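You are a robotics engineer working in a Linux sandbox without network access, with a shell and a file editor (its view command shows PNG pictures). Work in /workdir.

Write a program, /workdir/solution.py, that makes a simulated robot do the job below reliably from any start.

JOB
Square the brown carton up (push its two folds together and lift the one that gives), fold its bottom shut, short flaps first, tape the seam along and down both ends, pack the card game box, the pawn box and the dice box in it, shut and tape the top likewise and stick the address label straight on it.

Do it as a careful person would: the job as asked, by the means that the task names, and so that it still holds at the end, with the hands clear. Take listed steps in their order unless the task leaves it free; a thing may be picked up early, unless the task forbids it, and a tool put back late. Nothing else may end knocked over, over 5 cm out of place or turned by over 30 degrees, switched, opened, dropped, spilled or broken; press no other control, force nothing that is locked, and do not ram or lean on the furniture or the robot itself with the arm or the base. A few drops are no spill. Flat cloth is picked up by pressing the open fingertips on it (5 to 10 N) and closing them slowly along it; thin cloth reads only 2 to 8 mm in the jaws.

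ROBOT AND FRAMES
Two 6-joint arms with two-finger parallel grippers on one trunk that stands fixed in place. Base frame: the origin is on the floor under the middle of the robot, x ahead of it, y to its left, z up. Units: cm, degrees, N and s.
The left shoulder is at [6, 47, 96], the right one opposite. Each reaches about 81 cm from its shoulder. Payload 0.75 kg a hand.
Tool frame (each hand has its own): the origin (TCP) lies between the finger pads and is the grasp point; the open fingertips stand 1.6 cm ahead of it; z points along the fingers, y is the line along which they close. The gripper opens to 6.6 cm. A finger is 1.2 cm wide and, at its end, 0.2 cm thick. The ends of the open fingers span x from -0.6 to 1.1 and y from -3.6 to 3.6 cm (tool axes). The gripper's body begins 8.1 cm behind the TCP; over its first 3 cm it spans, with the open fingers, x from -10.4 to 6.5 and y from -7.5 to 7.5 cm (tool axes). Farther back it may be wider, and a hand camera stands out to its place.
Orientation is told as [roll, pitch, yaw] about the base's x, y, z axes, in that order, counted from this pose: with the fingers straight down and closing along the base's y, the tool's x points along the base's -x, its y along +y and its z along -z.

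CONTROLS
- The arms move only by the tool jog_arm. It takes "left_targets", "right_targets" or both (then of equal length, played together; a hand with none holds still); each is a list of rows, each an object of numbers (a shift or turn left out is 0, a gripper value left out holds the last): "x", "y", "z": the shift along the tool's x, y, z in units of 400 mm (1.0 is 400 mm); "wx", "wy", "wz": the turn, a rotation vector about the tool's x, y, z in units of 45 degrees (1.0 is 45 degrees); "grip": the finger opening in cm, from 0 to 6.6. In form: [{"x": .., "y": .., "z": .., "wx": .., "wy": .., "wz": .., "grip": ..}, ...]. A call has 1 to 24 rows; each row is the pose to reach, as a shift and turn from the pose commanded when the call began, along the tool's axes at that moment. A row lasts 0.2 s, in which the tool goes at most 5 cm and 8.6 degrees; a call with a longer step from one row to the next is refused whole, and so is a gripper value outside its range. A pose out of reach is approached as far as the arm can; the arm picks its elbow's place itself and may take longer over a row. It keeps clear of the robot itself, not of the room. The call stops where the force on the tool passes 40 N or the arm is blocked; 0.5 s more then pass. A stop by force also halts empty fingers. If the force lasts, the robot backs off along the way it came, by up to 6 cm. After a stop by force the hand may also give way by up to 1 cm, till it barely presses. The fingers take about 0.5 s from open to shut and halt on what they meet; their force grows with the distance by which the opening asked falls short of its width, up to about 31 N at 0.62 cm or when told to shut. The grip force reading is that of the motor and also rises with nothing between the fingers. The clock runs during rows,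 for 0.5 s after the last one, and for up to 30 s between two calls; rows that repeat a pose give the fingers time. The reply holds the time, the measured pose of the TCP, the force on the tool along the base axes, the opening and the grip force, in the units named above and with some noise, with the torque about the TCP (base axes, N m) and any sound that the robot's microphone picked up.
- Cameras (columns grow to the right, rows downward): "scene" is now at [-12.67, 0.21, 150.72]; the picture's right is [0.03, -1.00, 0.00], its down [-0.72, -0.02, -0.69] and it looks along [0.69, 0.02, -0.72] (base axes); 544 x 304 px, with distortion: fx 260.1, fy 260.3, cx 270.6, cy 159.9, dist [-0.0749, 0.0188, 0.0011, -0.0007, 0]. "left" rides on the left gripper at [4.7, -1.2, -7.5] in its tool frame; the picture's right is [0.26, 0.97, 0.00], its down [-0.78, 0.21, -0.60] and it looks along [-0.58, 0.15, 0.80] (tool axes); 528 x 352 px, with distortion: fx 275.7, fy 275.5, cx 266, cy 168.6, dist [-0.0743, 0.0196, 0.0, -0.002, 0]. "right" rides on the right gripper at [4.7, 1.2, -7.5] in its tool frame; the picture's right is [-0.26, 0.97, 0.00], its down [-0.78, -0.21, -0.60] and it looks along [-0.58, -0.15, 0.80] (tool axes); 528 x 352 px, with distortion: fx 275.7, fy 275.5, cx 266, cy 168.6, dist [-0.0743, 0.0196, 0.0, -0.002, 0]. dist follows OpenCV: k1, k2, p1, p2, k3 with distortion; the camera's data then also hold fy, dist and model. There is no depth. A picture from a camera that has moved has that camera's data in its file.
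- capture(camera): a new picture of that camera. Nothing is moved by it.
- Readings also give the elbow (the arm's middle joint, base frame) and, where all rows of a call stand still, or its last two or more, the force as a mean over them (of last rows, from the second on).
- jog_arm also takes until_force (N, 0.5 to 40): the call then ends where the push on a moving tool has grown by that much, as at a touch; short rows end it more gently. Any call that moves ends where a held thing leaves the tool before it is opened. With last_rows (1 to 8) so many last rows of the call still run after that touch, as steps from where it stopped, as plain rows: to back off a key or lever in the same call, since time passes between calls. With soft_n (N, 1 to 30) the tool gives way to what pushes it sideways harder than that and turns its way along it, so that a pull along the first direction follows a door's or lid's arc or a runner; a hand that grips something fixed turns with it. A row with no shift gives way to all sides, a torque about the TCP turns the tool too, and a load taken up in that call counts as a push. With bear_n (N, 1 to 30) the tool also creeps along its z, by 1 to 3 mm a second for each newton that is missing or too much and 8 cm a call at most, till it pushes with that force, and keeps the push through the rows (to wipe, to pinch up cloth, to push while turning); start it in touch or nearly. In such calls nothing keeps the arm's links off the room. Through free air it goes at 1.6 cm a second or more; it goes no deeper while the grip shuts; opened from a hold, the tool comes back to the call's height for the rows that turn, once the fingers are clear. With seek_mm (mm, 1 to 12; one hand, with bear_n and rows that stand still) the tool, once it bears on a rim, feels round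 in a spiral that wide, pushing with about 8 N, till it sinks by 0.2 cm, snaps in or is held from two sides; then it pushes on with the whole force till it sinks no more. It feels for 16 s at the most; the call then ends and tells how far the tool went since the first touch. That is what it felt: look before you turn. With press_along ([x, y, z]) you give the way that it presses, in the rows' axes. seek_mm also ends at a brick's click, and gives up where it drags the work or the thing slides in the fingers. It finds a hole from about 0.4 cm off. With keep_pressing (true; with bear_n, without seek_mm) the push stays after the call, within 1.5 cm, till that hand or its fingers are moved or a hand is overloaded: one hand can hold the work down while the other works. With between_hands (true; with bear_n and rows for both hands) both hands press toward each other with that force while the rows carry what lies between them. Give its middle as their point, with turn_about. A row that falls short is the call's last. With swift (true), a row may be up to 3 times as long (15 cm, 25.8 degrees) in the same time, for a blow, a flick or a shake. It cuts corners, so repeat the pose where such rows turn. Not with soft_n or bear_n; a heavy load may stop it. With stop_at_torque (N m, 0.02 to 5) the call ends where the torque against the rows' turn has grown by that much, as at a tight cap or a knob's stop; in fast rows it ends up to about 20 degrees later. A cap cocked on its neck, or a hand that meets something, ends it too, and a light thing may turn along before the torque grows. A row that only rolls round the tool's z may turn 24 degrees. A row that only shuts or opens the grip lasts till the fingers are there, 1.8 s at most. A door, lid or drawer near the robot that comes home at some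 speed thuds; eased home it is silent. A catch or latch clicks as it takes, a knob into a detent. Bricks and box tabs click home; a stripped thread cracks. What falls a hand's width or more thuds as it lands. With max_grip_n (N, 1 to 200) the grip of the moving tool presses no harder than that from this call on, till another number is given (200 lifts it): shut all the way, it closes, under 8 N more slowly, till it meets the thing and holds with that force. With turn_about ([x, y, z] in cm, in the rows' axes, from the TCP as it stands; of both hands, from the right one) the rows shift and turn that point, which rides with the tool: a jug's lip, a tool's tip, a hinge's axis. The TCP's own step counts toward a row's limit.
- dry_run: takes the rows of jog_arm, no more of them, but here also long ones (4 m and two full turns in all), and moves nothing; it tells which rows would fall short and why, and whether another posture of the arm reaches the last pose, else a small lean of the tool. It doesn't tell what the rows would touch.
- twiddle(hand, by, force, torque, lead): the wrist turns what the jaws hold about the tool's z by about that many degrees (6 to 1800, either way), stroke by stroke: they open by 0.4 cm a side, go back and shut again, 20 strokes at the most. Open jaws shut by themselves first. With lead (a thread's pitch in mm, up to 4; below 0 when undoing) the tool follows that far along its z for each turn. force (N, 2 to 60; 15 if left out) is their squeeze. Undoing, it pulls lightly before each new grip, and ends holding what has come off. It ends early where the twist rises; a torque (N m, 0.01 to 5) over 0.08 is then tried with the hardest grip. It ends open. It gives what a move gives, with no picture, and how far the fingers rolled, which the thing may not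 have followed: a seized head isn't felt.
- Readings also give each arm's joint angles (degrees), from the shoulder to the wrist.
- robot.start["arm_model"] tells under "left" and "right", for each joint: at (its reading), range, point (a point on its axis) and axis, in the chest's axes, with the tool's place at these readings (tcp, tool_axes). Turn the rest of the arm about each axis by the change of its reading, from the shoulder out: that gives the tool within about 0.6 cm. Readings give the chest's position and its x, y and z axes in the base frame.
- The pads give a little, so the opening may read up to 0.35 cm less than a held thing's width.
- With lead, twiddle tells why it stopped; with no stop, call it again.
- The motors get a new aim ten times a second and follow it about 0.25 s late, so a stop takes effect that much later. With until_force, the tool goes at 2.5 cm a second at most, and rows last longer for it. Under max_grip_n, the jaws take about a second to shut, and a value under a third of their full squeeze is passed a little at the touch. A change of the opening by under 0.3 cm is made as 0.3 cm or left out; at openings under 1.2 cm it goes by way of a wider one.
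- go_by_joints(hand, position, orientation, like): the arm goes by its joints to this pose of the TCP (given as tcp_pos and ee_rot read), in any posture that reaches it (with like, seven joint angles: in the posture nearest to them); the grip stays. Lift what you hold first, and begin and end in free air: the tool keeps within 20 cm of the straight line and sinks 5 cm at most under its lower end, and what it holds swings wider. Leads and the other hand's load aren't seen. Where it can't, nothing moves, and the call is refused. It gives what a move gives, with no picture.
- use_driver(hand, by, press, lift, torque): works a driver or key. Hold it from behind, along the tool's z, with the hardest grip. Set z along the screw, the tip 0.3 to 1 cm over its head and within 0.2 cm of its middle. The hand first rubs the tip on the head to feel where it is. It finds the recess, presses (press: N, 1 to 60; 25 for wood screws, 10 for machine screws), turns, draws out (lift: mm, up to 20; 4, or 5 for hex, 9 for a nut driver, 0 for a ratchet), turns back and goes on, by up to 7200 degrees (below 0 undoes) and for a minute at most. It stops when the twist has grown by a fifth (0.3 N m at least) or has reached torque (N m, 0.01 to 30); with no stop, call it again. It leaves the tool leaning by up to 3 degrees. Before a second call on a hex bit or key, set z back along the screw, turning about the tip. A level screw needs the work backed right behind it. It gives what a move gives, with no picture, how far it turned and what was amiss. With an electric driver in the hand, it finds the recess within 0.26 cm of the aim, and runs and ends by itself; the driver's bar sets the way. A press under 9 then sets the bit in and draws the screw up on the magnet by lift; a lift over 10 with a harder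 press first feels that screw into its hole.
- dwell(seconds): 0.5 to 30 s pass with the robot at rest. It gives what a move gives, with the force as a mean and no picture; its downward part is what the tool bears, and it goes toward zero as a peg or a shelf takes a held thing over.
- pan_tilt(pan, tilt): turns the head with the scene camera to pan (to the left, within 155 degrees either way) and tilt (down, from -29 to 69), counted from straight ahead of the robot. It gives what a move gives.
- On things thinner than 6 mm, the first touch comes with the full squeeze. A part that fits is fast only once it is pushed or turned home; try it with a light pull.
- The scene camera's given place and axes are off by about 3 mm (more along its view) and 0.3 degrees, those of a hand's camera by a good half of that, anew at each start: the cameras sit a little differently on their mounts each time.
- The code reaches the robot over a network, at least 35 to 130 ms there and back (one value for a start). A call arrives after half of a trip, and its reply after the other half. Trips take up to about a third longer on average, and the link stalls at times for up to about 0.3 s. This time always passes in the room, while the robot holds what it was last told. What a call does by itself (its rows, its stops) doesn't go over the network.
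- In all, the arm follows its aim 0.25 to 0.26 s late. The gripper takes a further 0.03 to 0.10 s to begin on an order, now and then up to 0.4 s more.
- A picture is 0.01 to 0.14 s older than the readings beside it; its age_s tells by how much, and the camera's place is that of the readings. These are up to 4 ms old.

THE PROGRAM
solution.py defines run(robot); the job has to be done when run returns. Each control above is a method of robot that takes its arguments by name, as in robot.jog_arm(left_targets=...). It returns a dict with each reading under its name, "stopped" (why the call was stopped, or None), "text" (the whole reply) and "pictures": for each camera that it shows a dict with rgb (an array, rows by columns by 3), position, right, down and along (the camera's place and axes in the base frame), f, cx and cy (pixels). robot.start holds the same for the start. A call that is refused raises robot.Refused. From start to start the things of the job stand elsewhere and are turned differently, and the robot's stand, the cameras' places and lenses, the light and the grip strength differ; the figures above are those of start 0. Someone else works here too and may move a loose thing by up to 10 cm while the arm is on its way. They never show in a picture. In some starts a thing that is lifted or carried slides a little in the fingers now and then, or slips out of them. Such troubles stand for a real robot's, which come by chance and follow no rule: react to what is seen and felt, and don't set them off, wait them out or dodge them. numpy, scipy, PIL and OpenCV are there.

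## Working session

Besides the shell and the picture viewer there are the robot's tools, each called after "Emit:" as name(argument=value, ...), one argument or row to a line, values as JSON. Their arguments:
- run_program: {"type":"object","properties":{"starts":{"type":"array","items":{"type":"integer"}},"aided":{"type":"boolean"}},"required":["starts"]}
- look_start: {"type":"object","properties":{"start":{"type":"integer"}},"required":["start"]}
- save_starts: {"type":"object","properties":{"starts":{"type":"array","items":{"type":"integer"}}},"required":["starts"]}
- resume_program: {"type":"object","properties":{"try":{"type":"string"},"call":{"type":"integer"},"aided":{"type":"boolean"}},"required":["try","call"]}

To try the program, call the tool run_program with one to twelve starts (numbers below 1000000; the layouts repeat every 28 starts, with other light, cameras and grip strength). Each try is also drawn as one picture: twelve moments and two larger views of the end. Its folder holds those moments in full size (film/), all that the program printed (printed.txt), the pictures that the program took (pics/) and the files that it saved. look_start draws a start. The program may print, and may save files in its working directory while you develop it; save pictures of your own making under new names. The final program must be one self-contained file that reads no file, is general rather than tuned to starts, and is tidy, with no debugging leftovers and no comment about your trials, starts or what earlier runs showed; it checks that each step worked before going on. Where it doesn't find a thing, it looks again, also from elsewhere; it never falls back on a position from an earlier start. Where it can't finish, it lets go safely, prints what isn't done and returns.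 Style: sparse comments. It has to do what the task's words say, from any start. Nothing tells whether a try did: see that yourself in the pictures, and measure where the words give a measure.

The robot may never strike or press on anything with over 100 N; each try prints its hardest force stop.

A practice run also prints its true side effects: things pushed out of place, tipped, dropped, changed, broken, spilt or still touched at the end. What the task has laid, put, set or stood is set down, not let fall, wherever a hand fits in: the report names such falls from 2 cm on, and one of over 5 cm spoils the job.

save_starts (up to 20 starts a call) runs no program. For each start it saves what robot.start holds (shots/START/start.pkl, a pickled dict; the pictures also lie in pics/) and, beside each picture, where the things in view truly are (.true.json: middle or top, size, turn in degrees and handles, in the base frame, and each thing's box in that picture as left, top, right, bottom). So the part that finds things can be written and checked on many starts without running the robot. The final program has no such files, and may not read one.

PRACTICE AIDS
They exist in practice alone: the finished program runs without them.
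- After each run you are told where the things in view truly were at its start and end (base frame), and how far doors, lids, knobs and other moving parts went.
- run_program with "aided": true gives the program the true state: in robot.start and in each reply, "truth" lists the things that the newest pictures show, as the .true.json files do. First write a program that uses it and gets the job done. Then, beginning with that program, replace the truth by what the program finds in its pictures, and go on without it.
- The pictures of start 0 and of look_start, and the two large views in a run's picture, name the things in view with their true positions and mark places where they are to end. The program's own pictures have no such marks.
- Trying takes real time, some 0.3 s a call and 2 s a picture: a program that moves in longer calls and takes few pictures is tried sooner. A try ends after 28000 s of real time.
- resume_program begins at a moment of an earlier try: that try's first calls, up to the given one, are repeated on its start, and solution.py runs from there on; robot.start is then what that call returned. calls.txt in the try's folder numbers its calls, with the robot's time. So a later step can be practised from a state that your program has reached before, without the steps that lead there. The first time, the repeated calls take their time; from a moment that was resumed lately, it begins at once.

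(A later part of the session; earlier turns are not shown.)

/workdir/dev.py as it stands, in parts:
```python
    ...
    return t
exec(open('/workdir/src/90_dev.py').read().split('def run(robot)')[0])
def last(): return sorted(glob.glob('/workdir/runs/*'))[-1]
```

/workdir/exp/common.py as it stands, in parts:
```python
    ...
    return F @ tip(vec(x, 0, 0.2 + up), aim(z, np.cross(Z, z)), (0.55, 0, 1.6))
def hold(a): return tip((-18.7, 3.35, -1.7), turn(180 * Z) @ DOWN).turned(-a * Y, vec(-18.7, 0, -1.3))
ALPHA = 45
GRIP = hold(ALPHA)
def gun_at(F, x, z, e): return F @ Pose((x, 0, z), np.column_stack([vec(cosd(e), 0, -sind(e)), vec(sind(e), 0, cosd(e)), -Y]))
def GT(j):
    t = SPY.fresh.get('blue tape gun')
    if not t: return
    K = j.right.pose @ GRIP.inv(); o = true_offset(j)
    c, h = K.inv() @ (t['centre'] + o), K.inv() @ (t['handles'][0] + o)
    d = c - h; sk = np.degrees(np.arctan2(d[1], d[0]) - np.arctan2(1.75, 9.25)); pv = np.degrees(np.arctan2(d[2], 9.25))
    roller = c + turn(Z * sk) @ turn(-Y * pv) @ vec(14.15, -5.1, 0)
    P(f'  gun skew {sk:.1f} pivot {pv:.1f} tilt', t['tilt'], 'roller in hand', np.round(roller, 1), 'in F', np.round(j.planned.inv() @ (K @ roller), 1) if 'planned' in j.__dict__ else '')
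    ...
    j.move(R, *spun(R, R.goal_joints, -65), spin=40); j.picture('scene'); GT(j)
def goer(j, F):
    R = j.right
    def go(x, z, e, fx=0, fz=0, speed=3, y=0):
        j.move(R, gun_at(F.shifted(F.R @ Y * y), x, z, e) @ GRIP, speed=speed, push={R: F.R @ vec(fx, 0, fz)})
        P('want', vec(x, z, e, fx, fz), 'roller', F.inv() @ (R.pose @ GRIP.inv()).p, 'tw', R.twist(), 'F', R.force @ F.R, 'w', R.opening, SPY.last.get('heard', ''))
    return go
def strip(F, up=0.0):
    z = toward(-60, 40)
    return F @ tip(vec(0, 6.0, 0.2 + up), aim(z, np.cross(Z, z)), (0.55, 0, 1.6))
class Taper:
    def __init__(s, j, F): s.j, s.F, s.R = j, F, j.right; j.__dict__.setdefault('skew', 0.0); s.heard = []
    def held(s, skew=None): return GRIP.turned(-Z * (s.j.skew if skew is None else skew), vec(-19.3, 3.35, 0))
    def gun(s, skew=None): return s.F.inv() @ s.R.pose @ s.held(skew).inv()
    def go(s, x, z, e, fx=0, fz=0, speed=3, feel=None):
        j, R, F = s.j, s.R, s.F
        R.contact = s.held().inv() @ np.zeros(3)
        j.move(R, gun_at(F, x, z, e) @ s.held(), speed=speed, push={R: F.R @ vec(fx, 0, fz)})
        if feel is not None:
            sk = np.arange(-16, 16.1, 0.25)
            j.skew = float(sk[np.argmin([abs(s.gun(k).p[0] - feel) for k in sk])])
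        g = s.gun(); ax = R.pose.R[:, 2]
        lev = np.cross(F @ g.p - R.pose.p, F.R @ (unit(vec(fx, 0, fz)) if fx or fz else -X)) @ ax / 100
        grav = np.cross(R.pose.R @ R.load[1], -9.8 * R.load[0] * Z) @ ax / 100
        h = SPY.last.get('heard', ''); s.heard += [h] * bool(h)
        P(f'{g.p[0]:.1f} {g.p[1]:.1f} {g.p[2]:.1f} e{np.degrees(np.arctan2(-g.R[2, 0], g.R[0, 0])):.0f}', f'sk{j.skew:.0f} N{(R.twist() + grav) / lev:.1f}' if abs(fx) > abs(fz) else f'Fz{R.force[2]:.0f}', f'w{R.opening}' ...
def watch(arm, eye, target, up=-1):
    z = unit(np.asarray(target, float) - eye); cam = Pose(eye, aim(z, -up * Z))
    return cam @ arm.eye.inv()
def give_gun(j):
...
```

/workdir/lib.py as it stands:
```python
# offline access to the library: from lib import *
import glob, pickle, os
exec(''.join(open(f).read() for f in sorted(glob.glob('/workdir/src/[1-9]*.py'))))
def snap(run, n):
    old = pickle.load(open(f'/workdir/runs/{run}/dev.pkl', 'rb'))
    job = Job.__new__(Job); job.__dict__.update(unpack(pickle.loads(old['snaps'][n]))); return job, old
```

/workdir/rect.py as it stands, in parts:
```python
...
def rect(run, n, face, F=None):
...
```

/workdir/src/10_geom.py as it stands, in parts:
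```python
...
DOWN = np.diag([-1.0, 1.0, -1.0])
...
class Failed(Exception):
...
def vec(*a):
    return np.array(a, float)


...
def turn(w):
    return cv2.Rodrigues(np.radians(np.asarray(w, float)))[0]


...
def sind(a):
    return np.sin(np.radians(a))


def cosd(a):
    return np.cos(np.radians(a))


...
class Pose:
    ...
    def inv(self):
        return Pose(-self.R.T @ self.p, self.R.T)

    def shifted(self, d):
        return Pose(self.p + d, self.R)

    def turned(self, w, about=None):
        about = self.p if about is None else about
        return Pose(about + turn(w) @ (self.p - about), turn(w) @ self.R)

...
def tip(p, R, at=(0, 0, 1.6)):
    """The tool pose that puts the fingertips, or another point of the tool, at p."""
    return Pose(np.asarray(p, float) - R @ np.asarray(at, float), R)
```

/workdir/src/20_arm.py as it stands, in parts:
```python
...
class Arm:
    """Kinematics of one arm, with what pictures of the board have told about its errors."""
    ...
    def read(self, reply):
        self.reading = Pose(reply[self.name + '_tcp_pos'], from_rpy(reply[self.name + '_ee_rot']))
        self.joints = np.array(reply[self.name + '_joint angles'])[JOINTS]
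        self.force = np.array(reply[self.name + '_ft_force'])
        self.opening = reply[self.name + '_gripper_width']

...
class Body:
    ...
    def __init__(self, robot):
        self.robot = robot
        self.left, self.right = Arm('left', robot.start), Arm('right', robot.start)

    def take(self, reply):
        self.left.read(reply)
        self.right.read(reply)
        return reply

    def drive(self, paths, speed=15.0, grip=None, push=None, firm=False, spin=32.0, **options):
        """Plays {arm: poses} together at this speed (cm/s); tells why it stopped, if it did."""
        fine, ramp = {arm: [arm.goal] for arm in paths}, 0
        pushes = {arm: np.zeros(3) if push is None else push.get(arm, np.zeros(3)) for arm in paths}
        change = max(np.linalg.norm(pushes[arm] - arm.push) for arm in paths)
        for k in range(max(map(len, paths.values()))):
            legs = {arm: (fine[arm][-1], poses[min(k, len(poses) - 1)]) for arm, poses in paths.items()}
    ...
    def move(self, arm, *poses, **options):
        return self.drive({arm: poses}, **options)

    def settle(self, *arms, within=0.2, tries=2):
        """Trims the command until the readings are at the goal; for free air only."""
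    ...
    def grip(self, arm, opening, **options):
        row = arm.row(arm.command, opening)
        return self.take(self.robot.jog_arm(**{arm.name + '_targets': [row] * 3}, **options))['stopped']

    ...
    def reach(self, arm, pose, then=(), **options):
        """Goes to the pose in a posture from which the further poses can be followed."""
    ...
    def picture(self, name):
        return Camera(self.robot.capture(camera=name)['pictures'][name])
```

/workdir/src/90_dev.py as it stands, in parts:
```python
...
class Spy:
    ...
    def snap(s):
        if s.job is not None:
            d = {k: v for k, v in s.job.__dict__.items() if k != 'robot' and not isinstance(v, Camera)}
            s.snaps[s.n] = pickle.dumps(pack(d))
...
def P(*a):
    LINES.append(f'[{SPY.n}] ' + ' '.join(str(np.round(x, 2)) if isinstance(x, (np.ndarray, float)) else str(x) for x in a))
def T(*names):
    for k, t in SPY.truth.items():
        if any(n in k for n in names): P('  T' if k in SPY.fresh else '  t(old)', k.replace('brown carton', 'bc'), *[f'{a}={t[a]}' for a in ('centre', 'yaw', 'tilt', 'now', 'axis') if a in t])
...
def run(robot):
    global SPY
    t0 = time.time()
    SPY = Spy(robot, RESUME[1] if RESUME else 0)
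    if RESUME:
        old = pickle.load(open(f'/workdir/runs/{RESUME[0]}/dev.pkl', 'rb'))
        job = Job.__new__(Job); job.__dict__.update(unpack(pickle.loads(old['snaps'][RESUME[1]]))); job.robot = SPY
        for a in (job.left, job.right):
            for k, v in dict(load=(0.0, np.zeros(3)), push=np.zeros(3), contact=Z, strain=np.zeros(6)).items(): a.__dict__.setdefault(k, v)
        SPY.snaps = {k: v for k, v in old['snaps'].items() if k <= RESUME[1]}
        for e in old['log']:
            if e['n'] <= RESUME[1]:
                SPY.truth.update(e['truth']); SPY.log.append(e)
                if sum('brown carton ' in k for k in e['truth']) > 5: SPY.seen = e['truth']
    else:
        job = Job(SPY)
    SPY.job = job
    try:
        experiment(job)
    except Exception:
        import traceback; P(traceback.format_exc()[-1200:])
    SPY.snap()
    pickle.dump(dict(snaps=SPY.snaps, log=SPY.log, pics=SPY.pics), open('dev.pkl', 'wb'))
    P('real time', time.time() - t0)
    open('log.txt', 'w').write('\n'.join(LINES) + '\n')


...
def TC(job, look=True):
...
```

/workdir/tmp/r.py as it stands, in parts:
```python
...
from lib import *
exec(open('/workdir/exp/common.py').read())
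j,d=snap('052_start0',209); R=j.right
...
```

View /workdir/tmp/m.png

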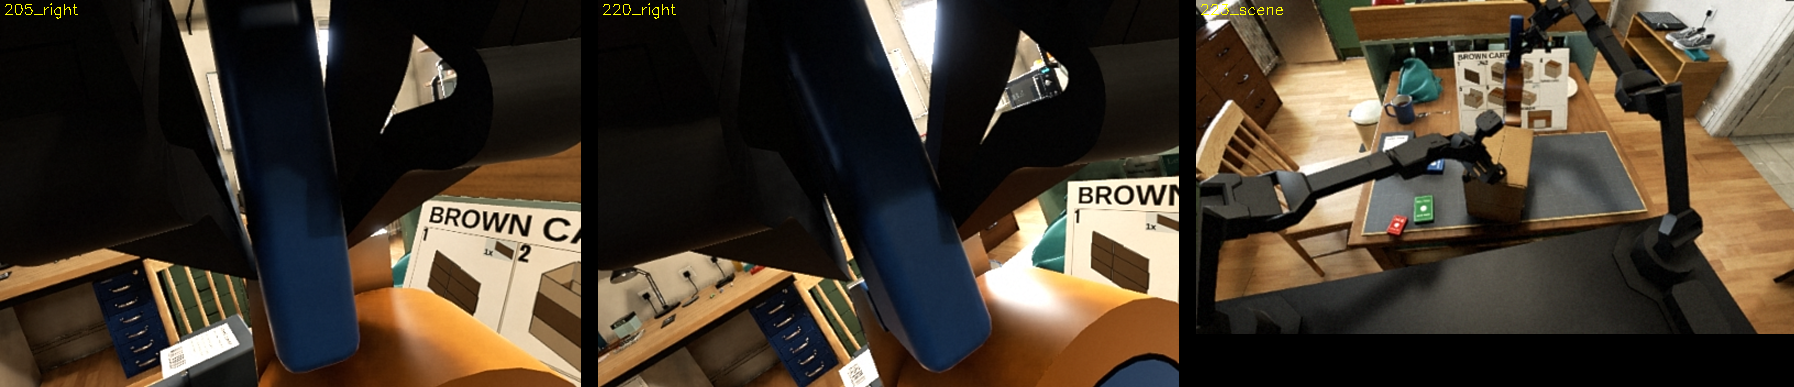

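```bash
cd /workdir
cat > exp/b.py <<'E'
def experiment(j):
    L, R = j.left, j.right
    F = j.planned
    t = Taper(j, F); go = t.go
    j.skew = 0.0; go(14, -0.2, 92); go(13.5, 2.4, 88); j.picture('scene'); GT(j)
    go(10.2, 2.4, 80); go(10.2, 1.5, 80); go(10.2, 1.4, 80, 0, -7)
    for x in (8.25, 6.4, 4.6, 2.75): go(x, 1.4, 80, -1, -7)
    j.move(L, L.goal.shifted(2 * Z), strip(F, 2), grip=4, speed=10); j.move(L, strip(F), push={L: -12 * Z}, speed=5); TC(j); GT(j)
    for k, x in enumerate((0.9, -0.9, -2.75, -4.6, -6.4, -8.25, -10.1)): go(x, 1.4, 78 - 2 * k, -1, -7)
    TC(j); GT(j)
    go(-10.1, 2.2, 64); go(-13.2, 2.2, 40, speed=8); go(-13.2, -0.6, 38); j.picture('scene'); GT(j); go(-12.6, -0.6, 38, 7, 0)
    for z in (-1.4, -2.2, -3.0, -3.8, -4.6, -5.4, -6.2): go(-12.6, z, 38, 7, -1)
    TC(j); GT(j)
    go(-12.6, z, 38); go(-15, z - 1, 50); go(-17, z - 1, 70, speed=6); go(-20, z, 80, speed=6)
    if 'snap' not in t.heard: go(-22, 0, 80, speed=6)
    if 'snap' not in t.heard: go(-22, 5, 80, speed=6)
    j.move(R, gun_at(F.shifted(F.R @ Y * -18), -17, 4, 80) @ GRIP, speed=12); j.picture('scene'); GT(j)
    give_gun(j); j.move(L, L.goal.shifted(4 * Z), speed=6); j.move(L, L.goal.shifted(vec(-5, 15, 8))); j.grip(R, 6.6)
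    j.move(R, R.goal.shifted(14 * Z)); TC(j); T('gun')
    j.reach(R, watch(R, F @ vec(21, -14, 9), F @ vec(11, 0, -4), up=1)); j.picture('right')
E
./mk exp/b.py 054_start0 182
```

```text
NEAR 193 arms 1.2 d405 gun
NEAR 228 right table 0.8 gun
NEAR 229 right table 0.8 gun
NEAR 230 right table -13.0 gun
ok time 90
right [-11. -46.  36. -78.  36. -68.] [ 97.  46. 125.  84. 104. 169.]
left [ 41.   7.  53.   1.  35. -61.] [64. 44. 90. 40. 49. -7.]
```

Emit:
resume_program(
  try="054_start0",
  call=182,
  aided=true,
)

```text
start 0: the program ran to its end; ended at 345 s after 55 calls; force stops 0; side effects: none; picture: runs/055_start0/film.png
truly, at the start (base frame, cm): card game box middle [38.0, 9.3, 77.0], turned -94.0 degrees; brown carton inside top [42.0, -8.8, 84.2], turned -97.0 degrees; pawn box middle [53.7, 5.5, 77.4], turned -16.0 degrees; dice box middle [33.9, 17.3, 76.9], turned -115.0 degrees; address label middle [60.5, 16.8, 83.4], turned -97.0 degrees; brown carton front bottom flap middle [37.4, -8.3, 76.1], turned to 0.0 degrees (shut 90.0, open 0.0); brown carton left bottom flap middle [38.1, -5.3, 76.7], turned to 0.0 degrees (shut 90.0, open 0.0); brown carton back bottom flap middle [35.6, -24.2, 77.0], turned to 0.0 degrees (shut 90.0, open 0.0); brown carton left wall middle [46.8, -6.3, 76.7], turned to 2.0 degrees (shut 90.0, open 0.0); brown carton back wall middle [44.6, -25.2, 77.0], turned to 178.0 degrees (shut 90.0, open 0.0); packing board middle [47.5, -17.5, 75.4], turned -97.0 degrees; label feeder middle [63.1, 16.5, 79.6], turned -97.0 degrees; brown carton left top flap middle [55.5, -7.3, 76.7], turned to 0.0 degrees (shut 90.0, open 0.0); brown carton front top flap middle [55.5, -10.4, 76.1], turned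 to 0.0 degrees (shut 90.0, open 0.0); brown carton back top flap middle [53.7, -26.2, 77.0], turned to 0.0 degrees (shut 90.0, open 0.0)
truly, at the end (base frame, cm): brown carton middle [44.8, -7.6, 89.0], turned 158.0 degrees; card game box middle [38.0, 9.3, 77.0], turned -94.0 degrees; brown carton inside top [41.7, -15.1, 93.5], turned 158.0 degrees; pawn box middle [54.8, 5.1, 77.4], turned -13.0 degrees; dice box middle [33.9, 17.3, 76.9], turned -115.0 degrees; address label middle [60.5, 16.8, 83.4], turned -97.0 degrees; brown carton left bottom flap middle [48.0, -17.6, 93.4], turned to 94.5 degrees (shut 90.0, open 0.0); brown carton left wall middle [51.7, -19.2, 89.0], turned to 87.6 degrees (shut 90.0, open 0.0); brown carton back bottom flap middle [39.5, -18.7, 94.1], turned to 90.4 degrees (shut 90.0, open 0.0); brown carton back wall middle [38.0, -22.5, 89.0], turned to 92.4 degrees (shut 90.0, open 0.0); brown carton front bottom flap middle [43.2, -11.3, 94.1], turned to 90.4 degrees (shut 90.0, open 0.0); brown carton left top flap middle [51.7, -19.2, 80.3], turned to -0.0 degrees (shut 90.0, open 0.0); brown carton right bottom flap middle [34.7, -12.5, 93.3], turned to 95.3 degrees (shut 90.0, open 0.0); brown carton back top flap middle [38.0, -22.5, 79.9], turned to -0.1 degrees (shut 90.0, open 0.0); brown carton right wall middle [31.0, -10.8, 89.0], turned to 87.6 degrees (shut 90.0, open 0.0); packing board middle [47.5, -17.5, 75.4], turned -97.0 degrees
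truly, parts that move: brown carton front bottom flap turns from 90 (shut) to 0 (open) degrees: 0 at the start, 0 to 90.4 on the way, 90.4 at the end; brown carton left bottom flap turns from 90 (shut) to 0 (open) degrees: 0 at the start, 0 to 94.5 on the way, 94.5 at the end; brown carton back bottom flap turns from 90 (shut) to 0 (open) degrees: 0 at the start, 0 to 90.5 on the way, 90.4 at the end; brown carton left wall turns from 90 (shut) to 0 (open) degrees: 2 at the start, 2 to 87.6 on the way, 87.6 at the end; brown carton back wall turns from 90 (shut) to 0 (open) degrees: 178 at the start, 92.4 to 178 on the way, 92.4 at the end; brown carton left top flap turns from 90 (shut) to 0 (open) degrees: 0 at the start, 0 to 0 on the way, -0 at the end; brown carton front top flap turns from 90 (shut) to 0 (open) degrees: 0 at the start, 0 to 0 on the way, 0 at the end; brown carton back top flap turns from 90 (shut) to 0 (open) degrees: 0 at the start, -0.2 to 1.6 on the way, -0.1 at the end
```

```bash
cd /workdir && ./lg | sed -E 's/  +/ /g' | tr '\n' '|'; python3 - <<'E'
from rect import *
import glob
d=snap('055_start0',237)[1]
ns=sorted(d['pics']); print(ns)
a=rect('055_start0',ns[-1],'far'); b=rect('055_start0',ns[-2],'near'); c=rect('055_start0',ns[-2],'top')
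im=cv2.imread(sorted(glob.glob('runs/055_start0/pics/*scene.png'))[-1])[100:230,215:335]
e=cv2.resize(im,(600,650),interpolation=cv2.INTER_CUBIC)
cv2.imwrite('tmp/m.png',np.hstack([np.vstack([a,b]),c,e]))
E
```

```text
runs/055_start0|[183] 13.8 -0.1 -0.1 e92 Fz0 |[184] 13.2 -0.1 2.5 e88 Fz0 |[185] gun skew 0.5 pivot -2.2 tilt 92 roller in hand [ 0.6 0.2 -0.1] in F [13.4 -0. 1.9]|[186] 10.0 -0.3 2.4 e80 Fz-1 |[187] 9.9 -0.1 2.1 e80 Fz2 |[188] 10.2 -0.2 2.0 e79 Fz6 rip|[189] 9.5 -1.1 1.9 e77 Fz7 w2.2 |[190] 6.3 -0.6 1.9 e79 Fz8 w2.21 rip|[191] 4.5 -0.6 1.9 e79 Fz8 w2.21 rip|[192] 2.7 -0.5 1.9 e79 Fz8 w2.2 |[195] C [ 41.7 -14.8 89. ] yaw -22.2 z [ 0. 0. -1.] th 87.6 bottom l=94 r=96 f=90 b=90 top r=0 b=-0|[195] gun skew 2.1 pivot -0.3 tilt 90 roller in hand [0.6 0.7 0.4] in F [ 3.3 -0.9 1.5]|[196] 1.0 -0.5 1.9 e77 Fz7 w2.2 |[197] -1.3 -0.5 1.9 e76 Fz8 w2.2 |[198] -3.0 -0.5 1.8 e74 Fz8 w2.2 |[199] -5.1 -0.6 1.8 e72 Fz8 w2.2 |[200] -6.6 -0.6 1.8 e69 Fz9 w2.2 |[201] SOUND heard: snap|[201] -8.8 -0.6 1.7 e68 Fz7 w2.2 snap|[202] -10.5 -0.7 1.7 e66 Fz6 w2.2 |[203] C [ 41.7 -14.8 89. ] yaw -22.2 z [ 0. 0. -1.] th 87.6 bottom l=94 r=96 f=90 b=90 top r=0 b=-0|[203] gun skew 2.4 pivot -0.9 tilt 90 roller in hand [0.7 0.9 0.3] in F [-9.4 -1. 1.4]|[204] -10.5 -0.4 2.7 e65 Fz-7 |[205] -13.2 -0.4 1.6 e41 Fz-3 |[206] -13.4 -0.5 -1.1 e39 Fz-2 |[207] gun skew -0.5 pivot 0.1 tilt 89 roller in hand [ 0.6 -0.1 0.6] in F [-13. -1.1 -1.5]|[208] -11.1 -0.8 -0.4 e38 sk0 N7.1 w2.37 |[209] -11.0 -1.1 -1.4 e38 sk0 N6.6 w2.37 |[210] -11.0 -1.1 -2.2 e37 sk0 N5.5 w2.37 |[211] -11.0 -1.0 -3.0 e37 sk0 N4.9 w2.37 |[212] -11.0 -1.2 -3.8 e37 sk0 N5.1 w2.37 |[213] -11.0 -1.2 -4.7 e37 sk0 N5.9 w2.37 |[214] -11.0 -1.0 -5.2 e37 sk0 N4.5 w2.37 |[215] -11.0 -0.8 -5.6 e36 sk0 N2.4 w2.37 |[216] C [ 41.7 -14.9 89.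 ] yaw -22.0 z [ 0. 0. -1.] th 87.6 bottom l=94 r=96 f=90 b=90 top r=0 b=-0|[216] gun skew -8.7 pivot 3.3 tilt 91 roller in hand [-0.1 -2.9 1.8] in F [-12.8 -2.7 -7.9]|[217] -12.4 -0.8 -6.8 e38 Fz-3 w2.35 |[218] -15.3 -0.6 -7.4 e51 Fz-7 w2.32 |[219] -17.1 -0.4 -7.2 e71 Fz-6 w2.28 |[220] -20.1 -0.4 -6.1 e80 Fz-7 w2.27 |[222] gun skew -5.3 pivot -2.5 tilt 93 roller in hand [ 0.4 -1.8 -0.1] in F [-18.8 -18.2 3. ]|[235] C [ 41.8 -14.9 89. ] yaw -22.1 z [ 0. 0. -1.] th 87.6 bottom l=94 r=95 f=90 b=90 top r=0 b=-0|[235] T blue tape gun centre=[44.0, -49.0, 78.8] yaw=2.0 tilt=0|[237] real time 248.04|[185, 195, 203, 207, 216, 222, 235, 237]
```

View /workdir/tmp/m.png

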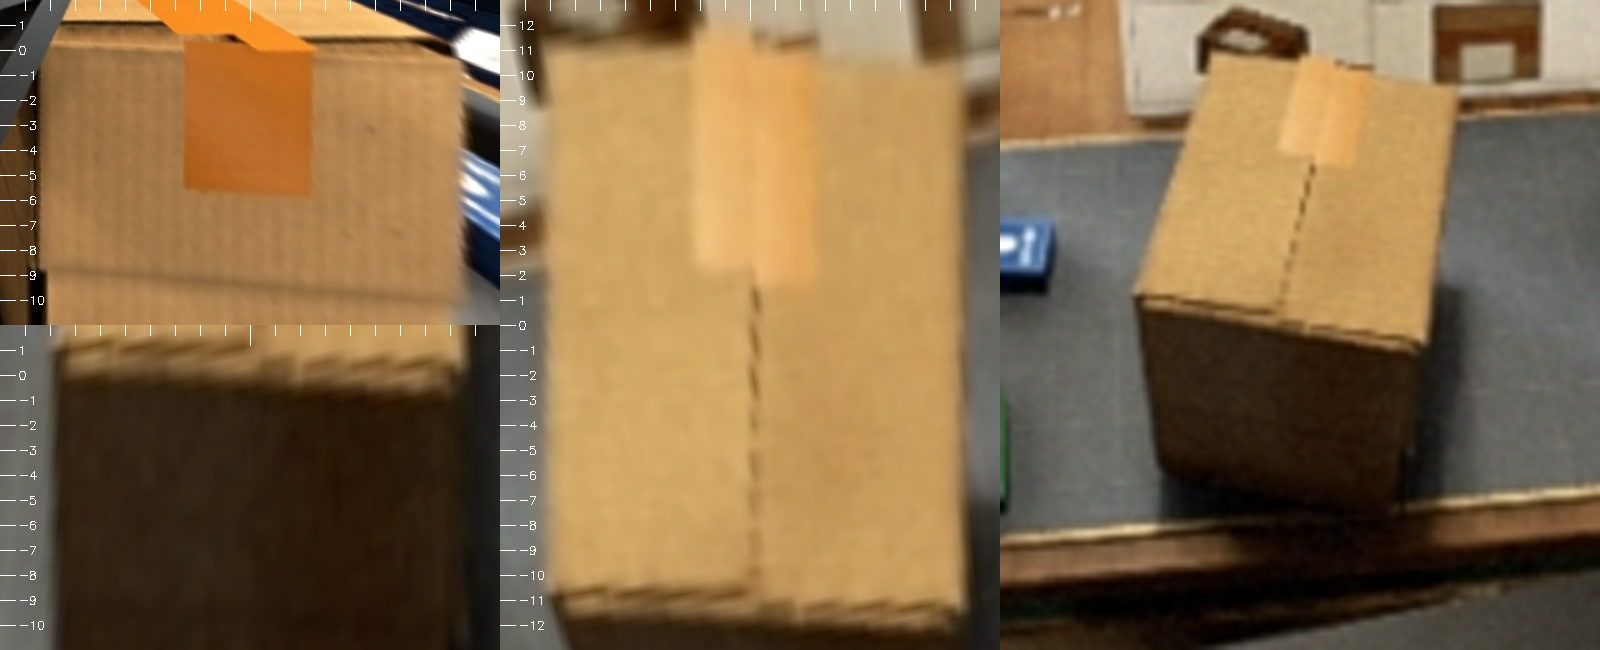

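```bash
cd /workdir
python3 - <<'E'
s=open('src/20_arm.py').read()
s=s.replace("""        self.left, self.right = Arm('left', robot.start), Arm('right', robot.start)
""","""        self.left, self.right = Arm('left', robot.start), Arm('right', robot.start)
        self.sounds = ''
""")
s=s.replace("""        self.right.read(reply)
        return reply
""","""        self.right.read(reply)
        self.sounds += str(reply.get('heard') or '')
        return reply

    def heard(self, sound):
        \"\"\"Whether this sound has come since the last time of asking.\"\"\"
        found, self.sounds = sound in self.sounds, self.sounds.replace(sound, '')
        return found
""")
open('src/20_arm.py','w').write(s)
s=open('src/90_dev.py').read()
s=s.replace("job.robot = SPY\n","job.robot = SPY; job.__dict__.setdefault('sounds', '')\n")
open('src/90_dev.py','w').write(s)
s=open('exp/common.py').read()
a=s.index('class Taper'); b=s.index('def watch'); s=s[:a]+s[b:]
a=s.index('def goer'); b=s.index('def strip'); s=s[:a]+s[b:]
s='\n'.join(l for l in s.split('\n') if not l.startswith(('def hold(a)','ALPHA','GRIP =','def gun_at')))
s=s.replace('hold(0)','gun_grip(0)').replace('hold(a)','gun_grip(a)').replace('ALPHA','GUN_TILT').replace('GRIP','GUN_GRIP')
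open('exp/common.py','w').write(s)
E
cat > src/45_tape.py <<'E'


# The gun's frame: the origin in the roller, x from the handle to the roller, y toward the roll.
GUN_TILT, GUN_PIVOT = 45, vec(-19.3, 3.35, 0)
WALL_ROLL, TOP_ROLL = 12.6, 1.5


def gun_grip(tilt):
    """The tool in the gun's frame once the gun has swung by this angle in the fingers."""
    return tip((-18.7, 3.35, -1.7), turn(180 * Z) @ DOWN).turned(-tilt * Y, vec(-18.7, 0, -1.3))


GUN_GRIP = gun_grip(GUN_TILT)


def gun_at(x, z, slope, y=0.0):
    """The gun in the frame on the carton's top, whose x runs along the seam away from the robot."""
    axes = np.column_stack([vec(cosd(slope), 0, -sind(slope)), vec(sind(slope), 0, cosd(slope)), -Y])
    return Pose((x, y, z), axes)


class Strip:
    """Lays tape with the held gun; the rip of the roll tells that it sticks."""

    def __init__(self, body, top):
        self.body, self.arm, self.top = body, body.right, top
        self.skew = self.slide = self.aside = self.lean = 0.0
        self.force = 4.5

    def held(self, skew):
        return GUN_GRIP.turned(-Z * skew, GUN_PIVOT).shifted(-X * self.slide)

    def roller(self, skew=None):
        return (self.top.inv() @ self.arm.pose @ self.held(self.skew if skew is None else skew).inv()).p

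    def go(self, x, z, slope, push=np.zeros(3), speed=4):
        self.arm.contact = self.held(self.skew).inv().p
        pose = self.top @ gun_at(x, z, slope, self.aside + self.lean) @ self.held(self.skew)
        stopped = self.body.move(self.arm, pose, speed=speed, push={self.arm: self.top.R @ push})
        P(np.round(self.roller(), 1), f'e{slope:.0f} f{np.linalg.norm(push):.1f} sk{self.skew:.0f} sl{self.slide:.1f} y{self.aside:.1f}{self.lean:+.1f}', f'w{self.arm.opening}' * (self.arm.opening > 2.19), SPY.last.get('heard', '')) #dev
        if self.arm.opening < 1.2:
            raise Failed('the tape gun has slipped out of the hand')
        if stopped:
            raise Failed(f'the tape gun was stopped: {stopped}')

    @staticmethod
    def place(face, along):
        """Where the roller stands on this face, the gun's slope there, and the face's normal."""
        if face == 'top':
            return along, TOP_ROLL, 73 + 0.7 * along, Z
        return (WALL_ROLL, along, 95, X) if face == 'far' else (-WALL_ROLL, along, 24, -X)

    def hover(self, face, along, gap, speed=4):
        x, z, slope, normal = self.place(face, along)
        self.skew = self.lean = 0.0
        self.go(x + gap * normal[0], z + gap * normal[2], slope, speed=speed)

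    def press(self, face, along, force):
        """Rolls there under this force, and learns from the touch how the gun has given way in the fingers."""
        x, z, slope, normal = self.place(face, along)
        self.go(x, z, slope, -force * normal)
        if face == 'far':
            self.skew = min(np.arange(-3, 16, 0.25), key=lambda skew: abs(self.roller(skew)[0] - x))
        else:
            self.slide = np.clip(self.slide + (self.roller() - (x, 0, z)) @ normal, -2, 2)
        self.lean = np.clip(self.lean + 0.6 * (self.aside - self.roller()[1]), -0.6, 0.6)

    def land(self, face, along):
        self.hover(face, along, 0.6)
        self.body.settle(self.arm)
        self.press(face, along, 3)
        self.press(face, along, self.force)

    def bear_down(self, face, along):
        for force in np.arange(self.force, 8.1, 0.8):
            if force > self.force:
                self.press(face, along, force)
            if self.body.heard('rip'):
                self.force = min(max(self.force, force + 0.5 * (force > self.force)), 7.0)
                return True
        return False

    def stick(self, face, behind, along):
        """Rolls on to this place; where no tape comes, tries again to either side."""
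        if behind != along:
            self.body.heard('rip')
            self.press(face, along, self.force)
        if self.bear_down(face, along):
            return True
        middle = self.aside
        for shift in (0.8, -0.8, 1.7, -1.7):
            self.hover(face, along, 1.0)
            self.aside = middle + shift
            self.hover(face, behind, 1.0)
            self.land(face, behind)
            if behind != along:
                self.body.heard('rip')
                self.press(face, along, self.force)
            if self.bear_down(face, along):
                self.aside += 0.2 * np.sign(shift)
                return True
        self.hover(face, along, 1.0)
        self.aside = middle
        self.land(face, along)
        return False

    def run(self, face, stations, halfway=None):
        """Tapes one face; tells at how many of the stations tape came."""
        self.body.heard('rip')
        self.land(face, stations[0])
        stuck = 0
        for k, along in enumerate(stations[:-1]):
            stuck += self.stick(face, stations[max(k - 1, 0)], along)
            if k == 2 and halfway:
                halfway()
        self.press(face, stations[-1], self.force)
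        self.hover(face, stations[-1], 1.2)
        return stuck
E
cat > exp/b.py <<'E'
def experiment(j):
    L, R = j.left, j.right
    F = j.planned
    s = Strip(j, F)
    def check(): TC(j); GT(j)
    def aside(): j.move(L, L.goal.shifted(2 * Z), strip(F, 2), grip=4, speed=10); j.move(L, strip(F), push={L: -12 * Z}, speed=5); check()
    P('far', s.run('far', (-4.5, -2.4, -1.4))); check()
    s.go(13.8, 2.8, 90); s.hover('top', 8.6, 1.3)
    P('top', s.run('top', (8.6, 5.8, 3.0, 0.2, -2.6, -5.4, -8.3, -9.5), aside)); check()
    s.go(-13.6, 2.7, 26, speed=8)
    s.hover('near', -1.0, 1.0)
    P('near', s.run('near', (-1.0, -3.0, -3.8))); check()
    for x, z, e in ((-15, -6, 45), (-15.5, -7.5, 75), (-18, -7.5, 85), (-20, -4, 85), (-21, 1, 85), (-21, 4, 80)):
        s.go(x, z, e, speed=6)
        if j.heard('snap'): break
    s.go(-20, 4, 80, speed=10)
    j.move(R, F @ gun_at(-17, 4, 80, -18) @ GUN_GRIP, speed=12); check()
E
./mk exp/b.py 054_start0 164
```

```text
ROW TOO LONG 165 [-1.7  4.   3.2  3.8 -1.6  3.4]
ROW TOO LONG 281 [-6.6  0.2  6.7  0.8 -0.   0.9]
NEAR 445 arms 2.4 d405 finger
NEAR 446 arms 2.4 d405 finger
NEAR 454 arms 2.3 d405 gun
NEAR 459 arms 2.4 d405 gun
NEAR 465 arms 1.8 d405 rail
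NEAR 466 arms 2.2 d405 gun
NEAR 468 arms 2.1 d405 gun
NEAR 469 arms 1.2 d405 gun
NEAR 470 arms 2.1 d405 gun
NEAR 471 arms 1.1 d405 gun
NEAR 472 arms 1.9 d405 gun
NEAR 473 arms 1.8 d405 gun
NEAR 474 arms 1.4 d405 gun
NEAR 475 arms 2.1 d405 gun
NEAR 477 arms 2.0 d405 gun
NEAR 478 arms 2.0 d405 gun
NEAR 479 arms 1.5 d405 gun
NEAR 480 arms 1.2 d405 gun
NEAR 481 arms 0.5 d405 gun
NEAR 482 arms 1.2 d405 gun
NEAR 483 arms 0.5 d405 gun
NEAR 484 arms 0.9 d405 gun
NEAR 485 arms 0.9 d405 gun
NEAR 486 arms 1.3 d405 gun
NEAR 493 arms 1.9 d405 gun
NEAR 495 arms 1.9 d405 gun
NEAR 496 arms 2.3 d405 gun
NEAR 498 arms 1.3 d405 gun
NEAR 499 arms 1.3 d405 gun
NEAR 500 arms 1.7 d405 gun
NEAR 501 arms 1.2 d405 gun
NEAR 502 arms 1.2 d405 gun
NEAR 503 arms 0.8 d405 gun
NEAR 504 arms 0.4 d405 gun
NEAR 505 arms 0.2 d405 gun
NEAR 506 arms 0.6 d405 gun
NEAR 507 arms 0.2 d405 gun
NEAR 508 arms 0.4 d405 gun
NEAR 509 arms 0.1 d405 gun
NEAR 510 arms 1.0 d405 gun
NEAR 522 arms 1.5 d405 gun
NEAR 524 arms 1.2 d405 gun
NEAR 525 arms 1.7 d405 gun
NEAR 526 arms 1.3 d405 gun
NEAR 527 arms 2.0 d405 gun
NEAR 528 arms 1.2 d405 gun
NEAR 529 arms 2.2 d405 gun
NEAR 530 arms 1.1 d405 gun
NEAR 531 arms 2.0 d405 gun
NEAR 532 arms 1.8 d405 gun
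NEAR 533 arms 0.7 d405 gun
NEAR 534 arms 1.0 d405 gun
NEAR 535 arms 1.0 d405 gun
NEAR 536 arms 1.0 d405 gun
NEAR 537 arms 1.0 d405 gun
NEAR 538 arms 0.4 d405 gun
NEAR 539 arms 1.1 d405 gun
NEAR 540 arms 0.4 d405 gun
NEAR 541 arms 1.2 d405 gun
NEAR 542 arms 0.2 d405 gun
NEAR 543 arms 0.7 d405 gun
NEAR 544 arms 0.9 d405 gun
NEAR 545 arms 1.4 d405 gun
NEAR 550 arms 2.0 d405 gun
NEAR 552 arms 1.8 d405 gun
NEAR 554 arms 1.8 d405 gun
NEAR 555 arms 2.3 d405 gun
NEAR 557 arms 0.5 d405 gun
NEAR 558 arms 0.5 d405 gun
NEAR 559 arms 0.1 d405 gun
NEAR 560 arms 0.3 d405 gun
NEAR 561 arms 0.3 d405 gun
NEAR 562 arms 0.1 d405 gun
NEAR 563 arms 0.3 d405 gun
NEAR 564 arms 0.1 d405 gun
NEAR 565 arms 0.4 d405 gun
NEAR 566 arms 0.1 finger gun
NEAR 567 arms 0.3 d405 gun
NEAR 568 arms 0.2 d405 gun
NEAR 569 arms 1.1 d405 gun
NEAR 581 arms 1.3 finger gun
NEAR 583 arms 1.2 d405 gun
NEAR 584 arms 1.7 d405 gun
NEAR 585 arms 1.3 d405 gun
NEAR 586 arms 2.0 d405 gun
NEAR 587 arms 1.4 d405 gun
NEAR 588 arms 2.3 d405 gun
NEAR 589 arms 1.6 d405 gun
NEAR 590 arms 2.4 d405 gun
NEAR 591 arms 1.9 d405 gun
NEAR 592 arms 0.6 d405 gun
NEAR 593 arms 0.9 d405 gun
NEAR 594 arms 1.0 d405 gun
NEAR 595 arms 0.9 d405 gun
NEAR 596 arms 1.1 d405 gun
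NEAR 597 arms 0.6 d405 gun
NEAR 598 arms 1.1 d405 gun
NEAR 599 arms 0.8 finger gun
NEAR 600 arms 1.8 finger gun
NEAR 601 arms 1.0 d405 gun
NEAR 602 arms 1.1 d405 gun
NEAR 603 arms 0.9 d405 gun
NEAR 604 arms 1.6 d405 gun
NEAR 609 arms 2.0 d405 gun
NEAR 611 arms 2.3 d405 gun
NEAR 613 arms 2.1 d405 gun
NEAR 616 arms 0.1 finger gun
NEAR 617 arms 0.3 d405 gun
NEAR 618 arms 0.2 d405 gun
NEAR 619 arms 0.2 d405 gun
NEAR 620 arms 0.3 d405 gun
NEAR 621 arms 0.1 finger gun
NEAR 622 arms 0.4 d405 gun
NEAR 623 arms 0.1 finger gun
NEAR 624 arms 0.9 finger gun
NEAR 625 arms 0.3 finger gun
NEAR 626 arms 0.5 d405 gun
NEAR 627 arms 0.2 d405 gun
NEAR 628 arms 1.3 d405 gun
NEAR 640 arms 1.4 d405 gun
NEAR 642 arms 1.4 finger gun
NEAR 643 arms 1.8 d405 gun
NEAR 644 arms 1.4 d405 gun
NEAR 645 arms 2.1 d405 gun
NEAR 646 arms 1.5 d405 gun
NEAR 647 arms 2.2 d405 gun
NEAR 648 arms 1.3 d405 gun
NEAR 649 arms 1.9 d405 gun
NEAR 650 arms 1.7 d405 gun
NEAR 651 arms 0.9 finger gun
NEAR 652 arms 0.9 d405 gun
NEAR 653 arms 1.2 finger gun
NEAR 654 arms 1.1 d405 gun
NEAR 655 arms 1.4 d405 gun
NEAR 656 arms 1.0 finger gun
NEAR 657 arms 1.5 d405 gun
NEAR 658 arms 0.5 d405 gun
NEAR 659 arms 0.7 d405 gun
NEAR 660 arms 0.6 d405 gun
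NEAR 661 arms 0.8 d405 gun
NEAR 662 arms 1.2 d405 gun
NEAR 663 arms 1.6 d405 gun
NEAR 668 arms 2.4 d405 gun
NEAR 670 arms 2.0 d405 gun
NEAR 671 arms 2.2 d405 gun
NEAR 672 arms 2.2 d405 gun
NEAR 673 arms 2.3 d405 gun
NEAR 675 arms 0.4 finger gun
NEAR 676 arms 0.6 d405 gun
NEAR 677 arms 0.4 finger gun
NEAR 678 arms 0.7 d405 gun
NEAR 679 arms 0.8 d405 gun
NEAR 680 arms 0.2 finger gun
NEAR 681 arms 0.7 d405 gun
NEAR 682 arms 0.5 d405 gun
NEAR 683 arms 0.4 d405 gun
NEAR 684 arms 0.4 d405 gun
NEAR 685 arms 0.4 d405 gun
NEAR 686 arms 0.6 d405 gun
NEAR 687 arms 1.1 d405 gun
NEAR 699 arms 1.7 d405 gun
NEAR 701 arms 1.4 d405 gun
NEAR 702 arms 1.8 d405 gun
NEAR 703 arms 1.6 d405 gun
NEAR 704 arms 2.3 d405 gun
NEAR 705 arms 1.7 d405 gun
NEAR 707 arms 2.0 d405 gun
NEAR 746 arms 1.9 finger gun
NEAR 747 arms 1.9 finger gun
NEAR 748 arms 1.8 finger gun
NEAR 749 arms 1.8 finger gun
NEAR 750 arms 1.7 finger gun
NEAR 751 arms 2.2 finger gun
NEAR 783 arms 2.4 finger gun
NEAR 784 arms 2.4 finger gun
NEAR 803 arms 1.8 finger gun
NEAR 804 arms 2.2 finger gun
NEAR 805 arms 1.9 finger gun
NEAR 806 arms 1.9 finger gun
NEAR 807 arms 1.5 finger gun
NEAR 808 arms 1.5 finger gun
NEAR 809 arms 2.4 finger gun
ok time 667
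right [ 11. -44.  20. -87.  29. -60.] [104.  47. 120.  50.  97.  49.]
left [ 50.  34.  56.   1.  35. -54.] [64. 44. 65. 34. 44. -7.]
```

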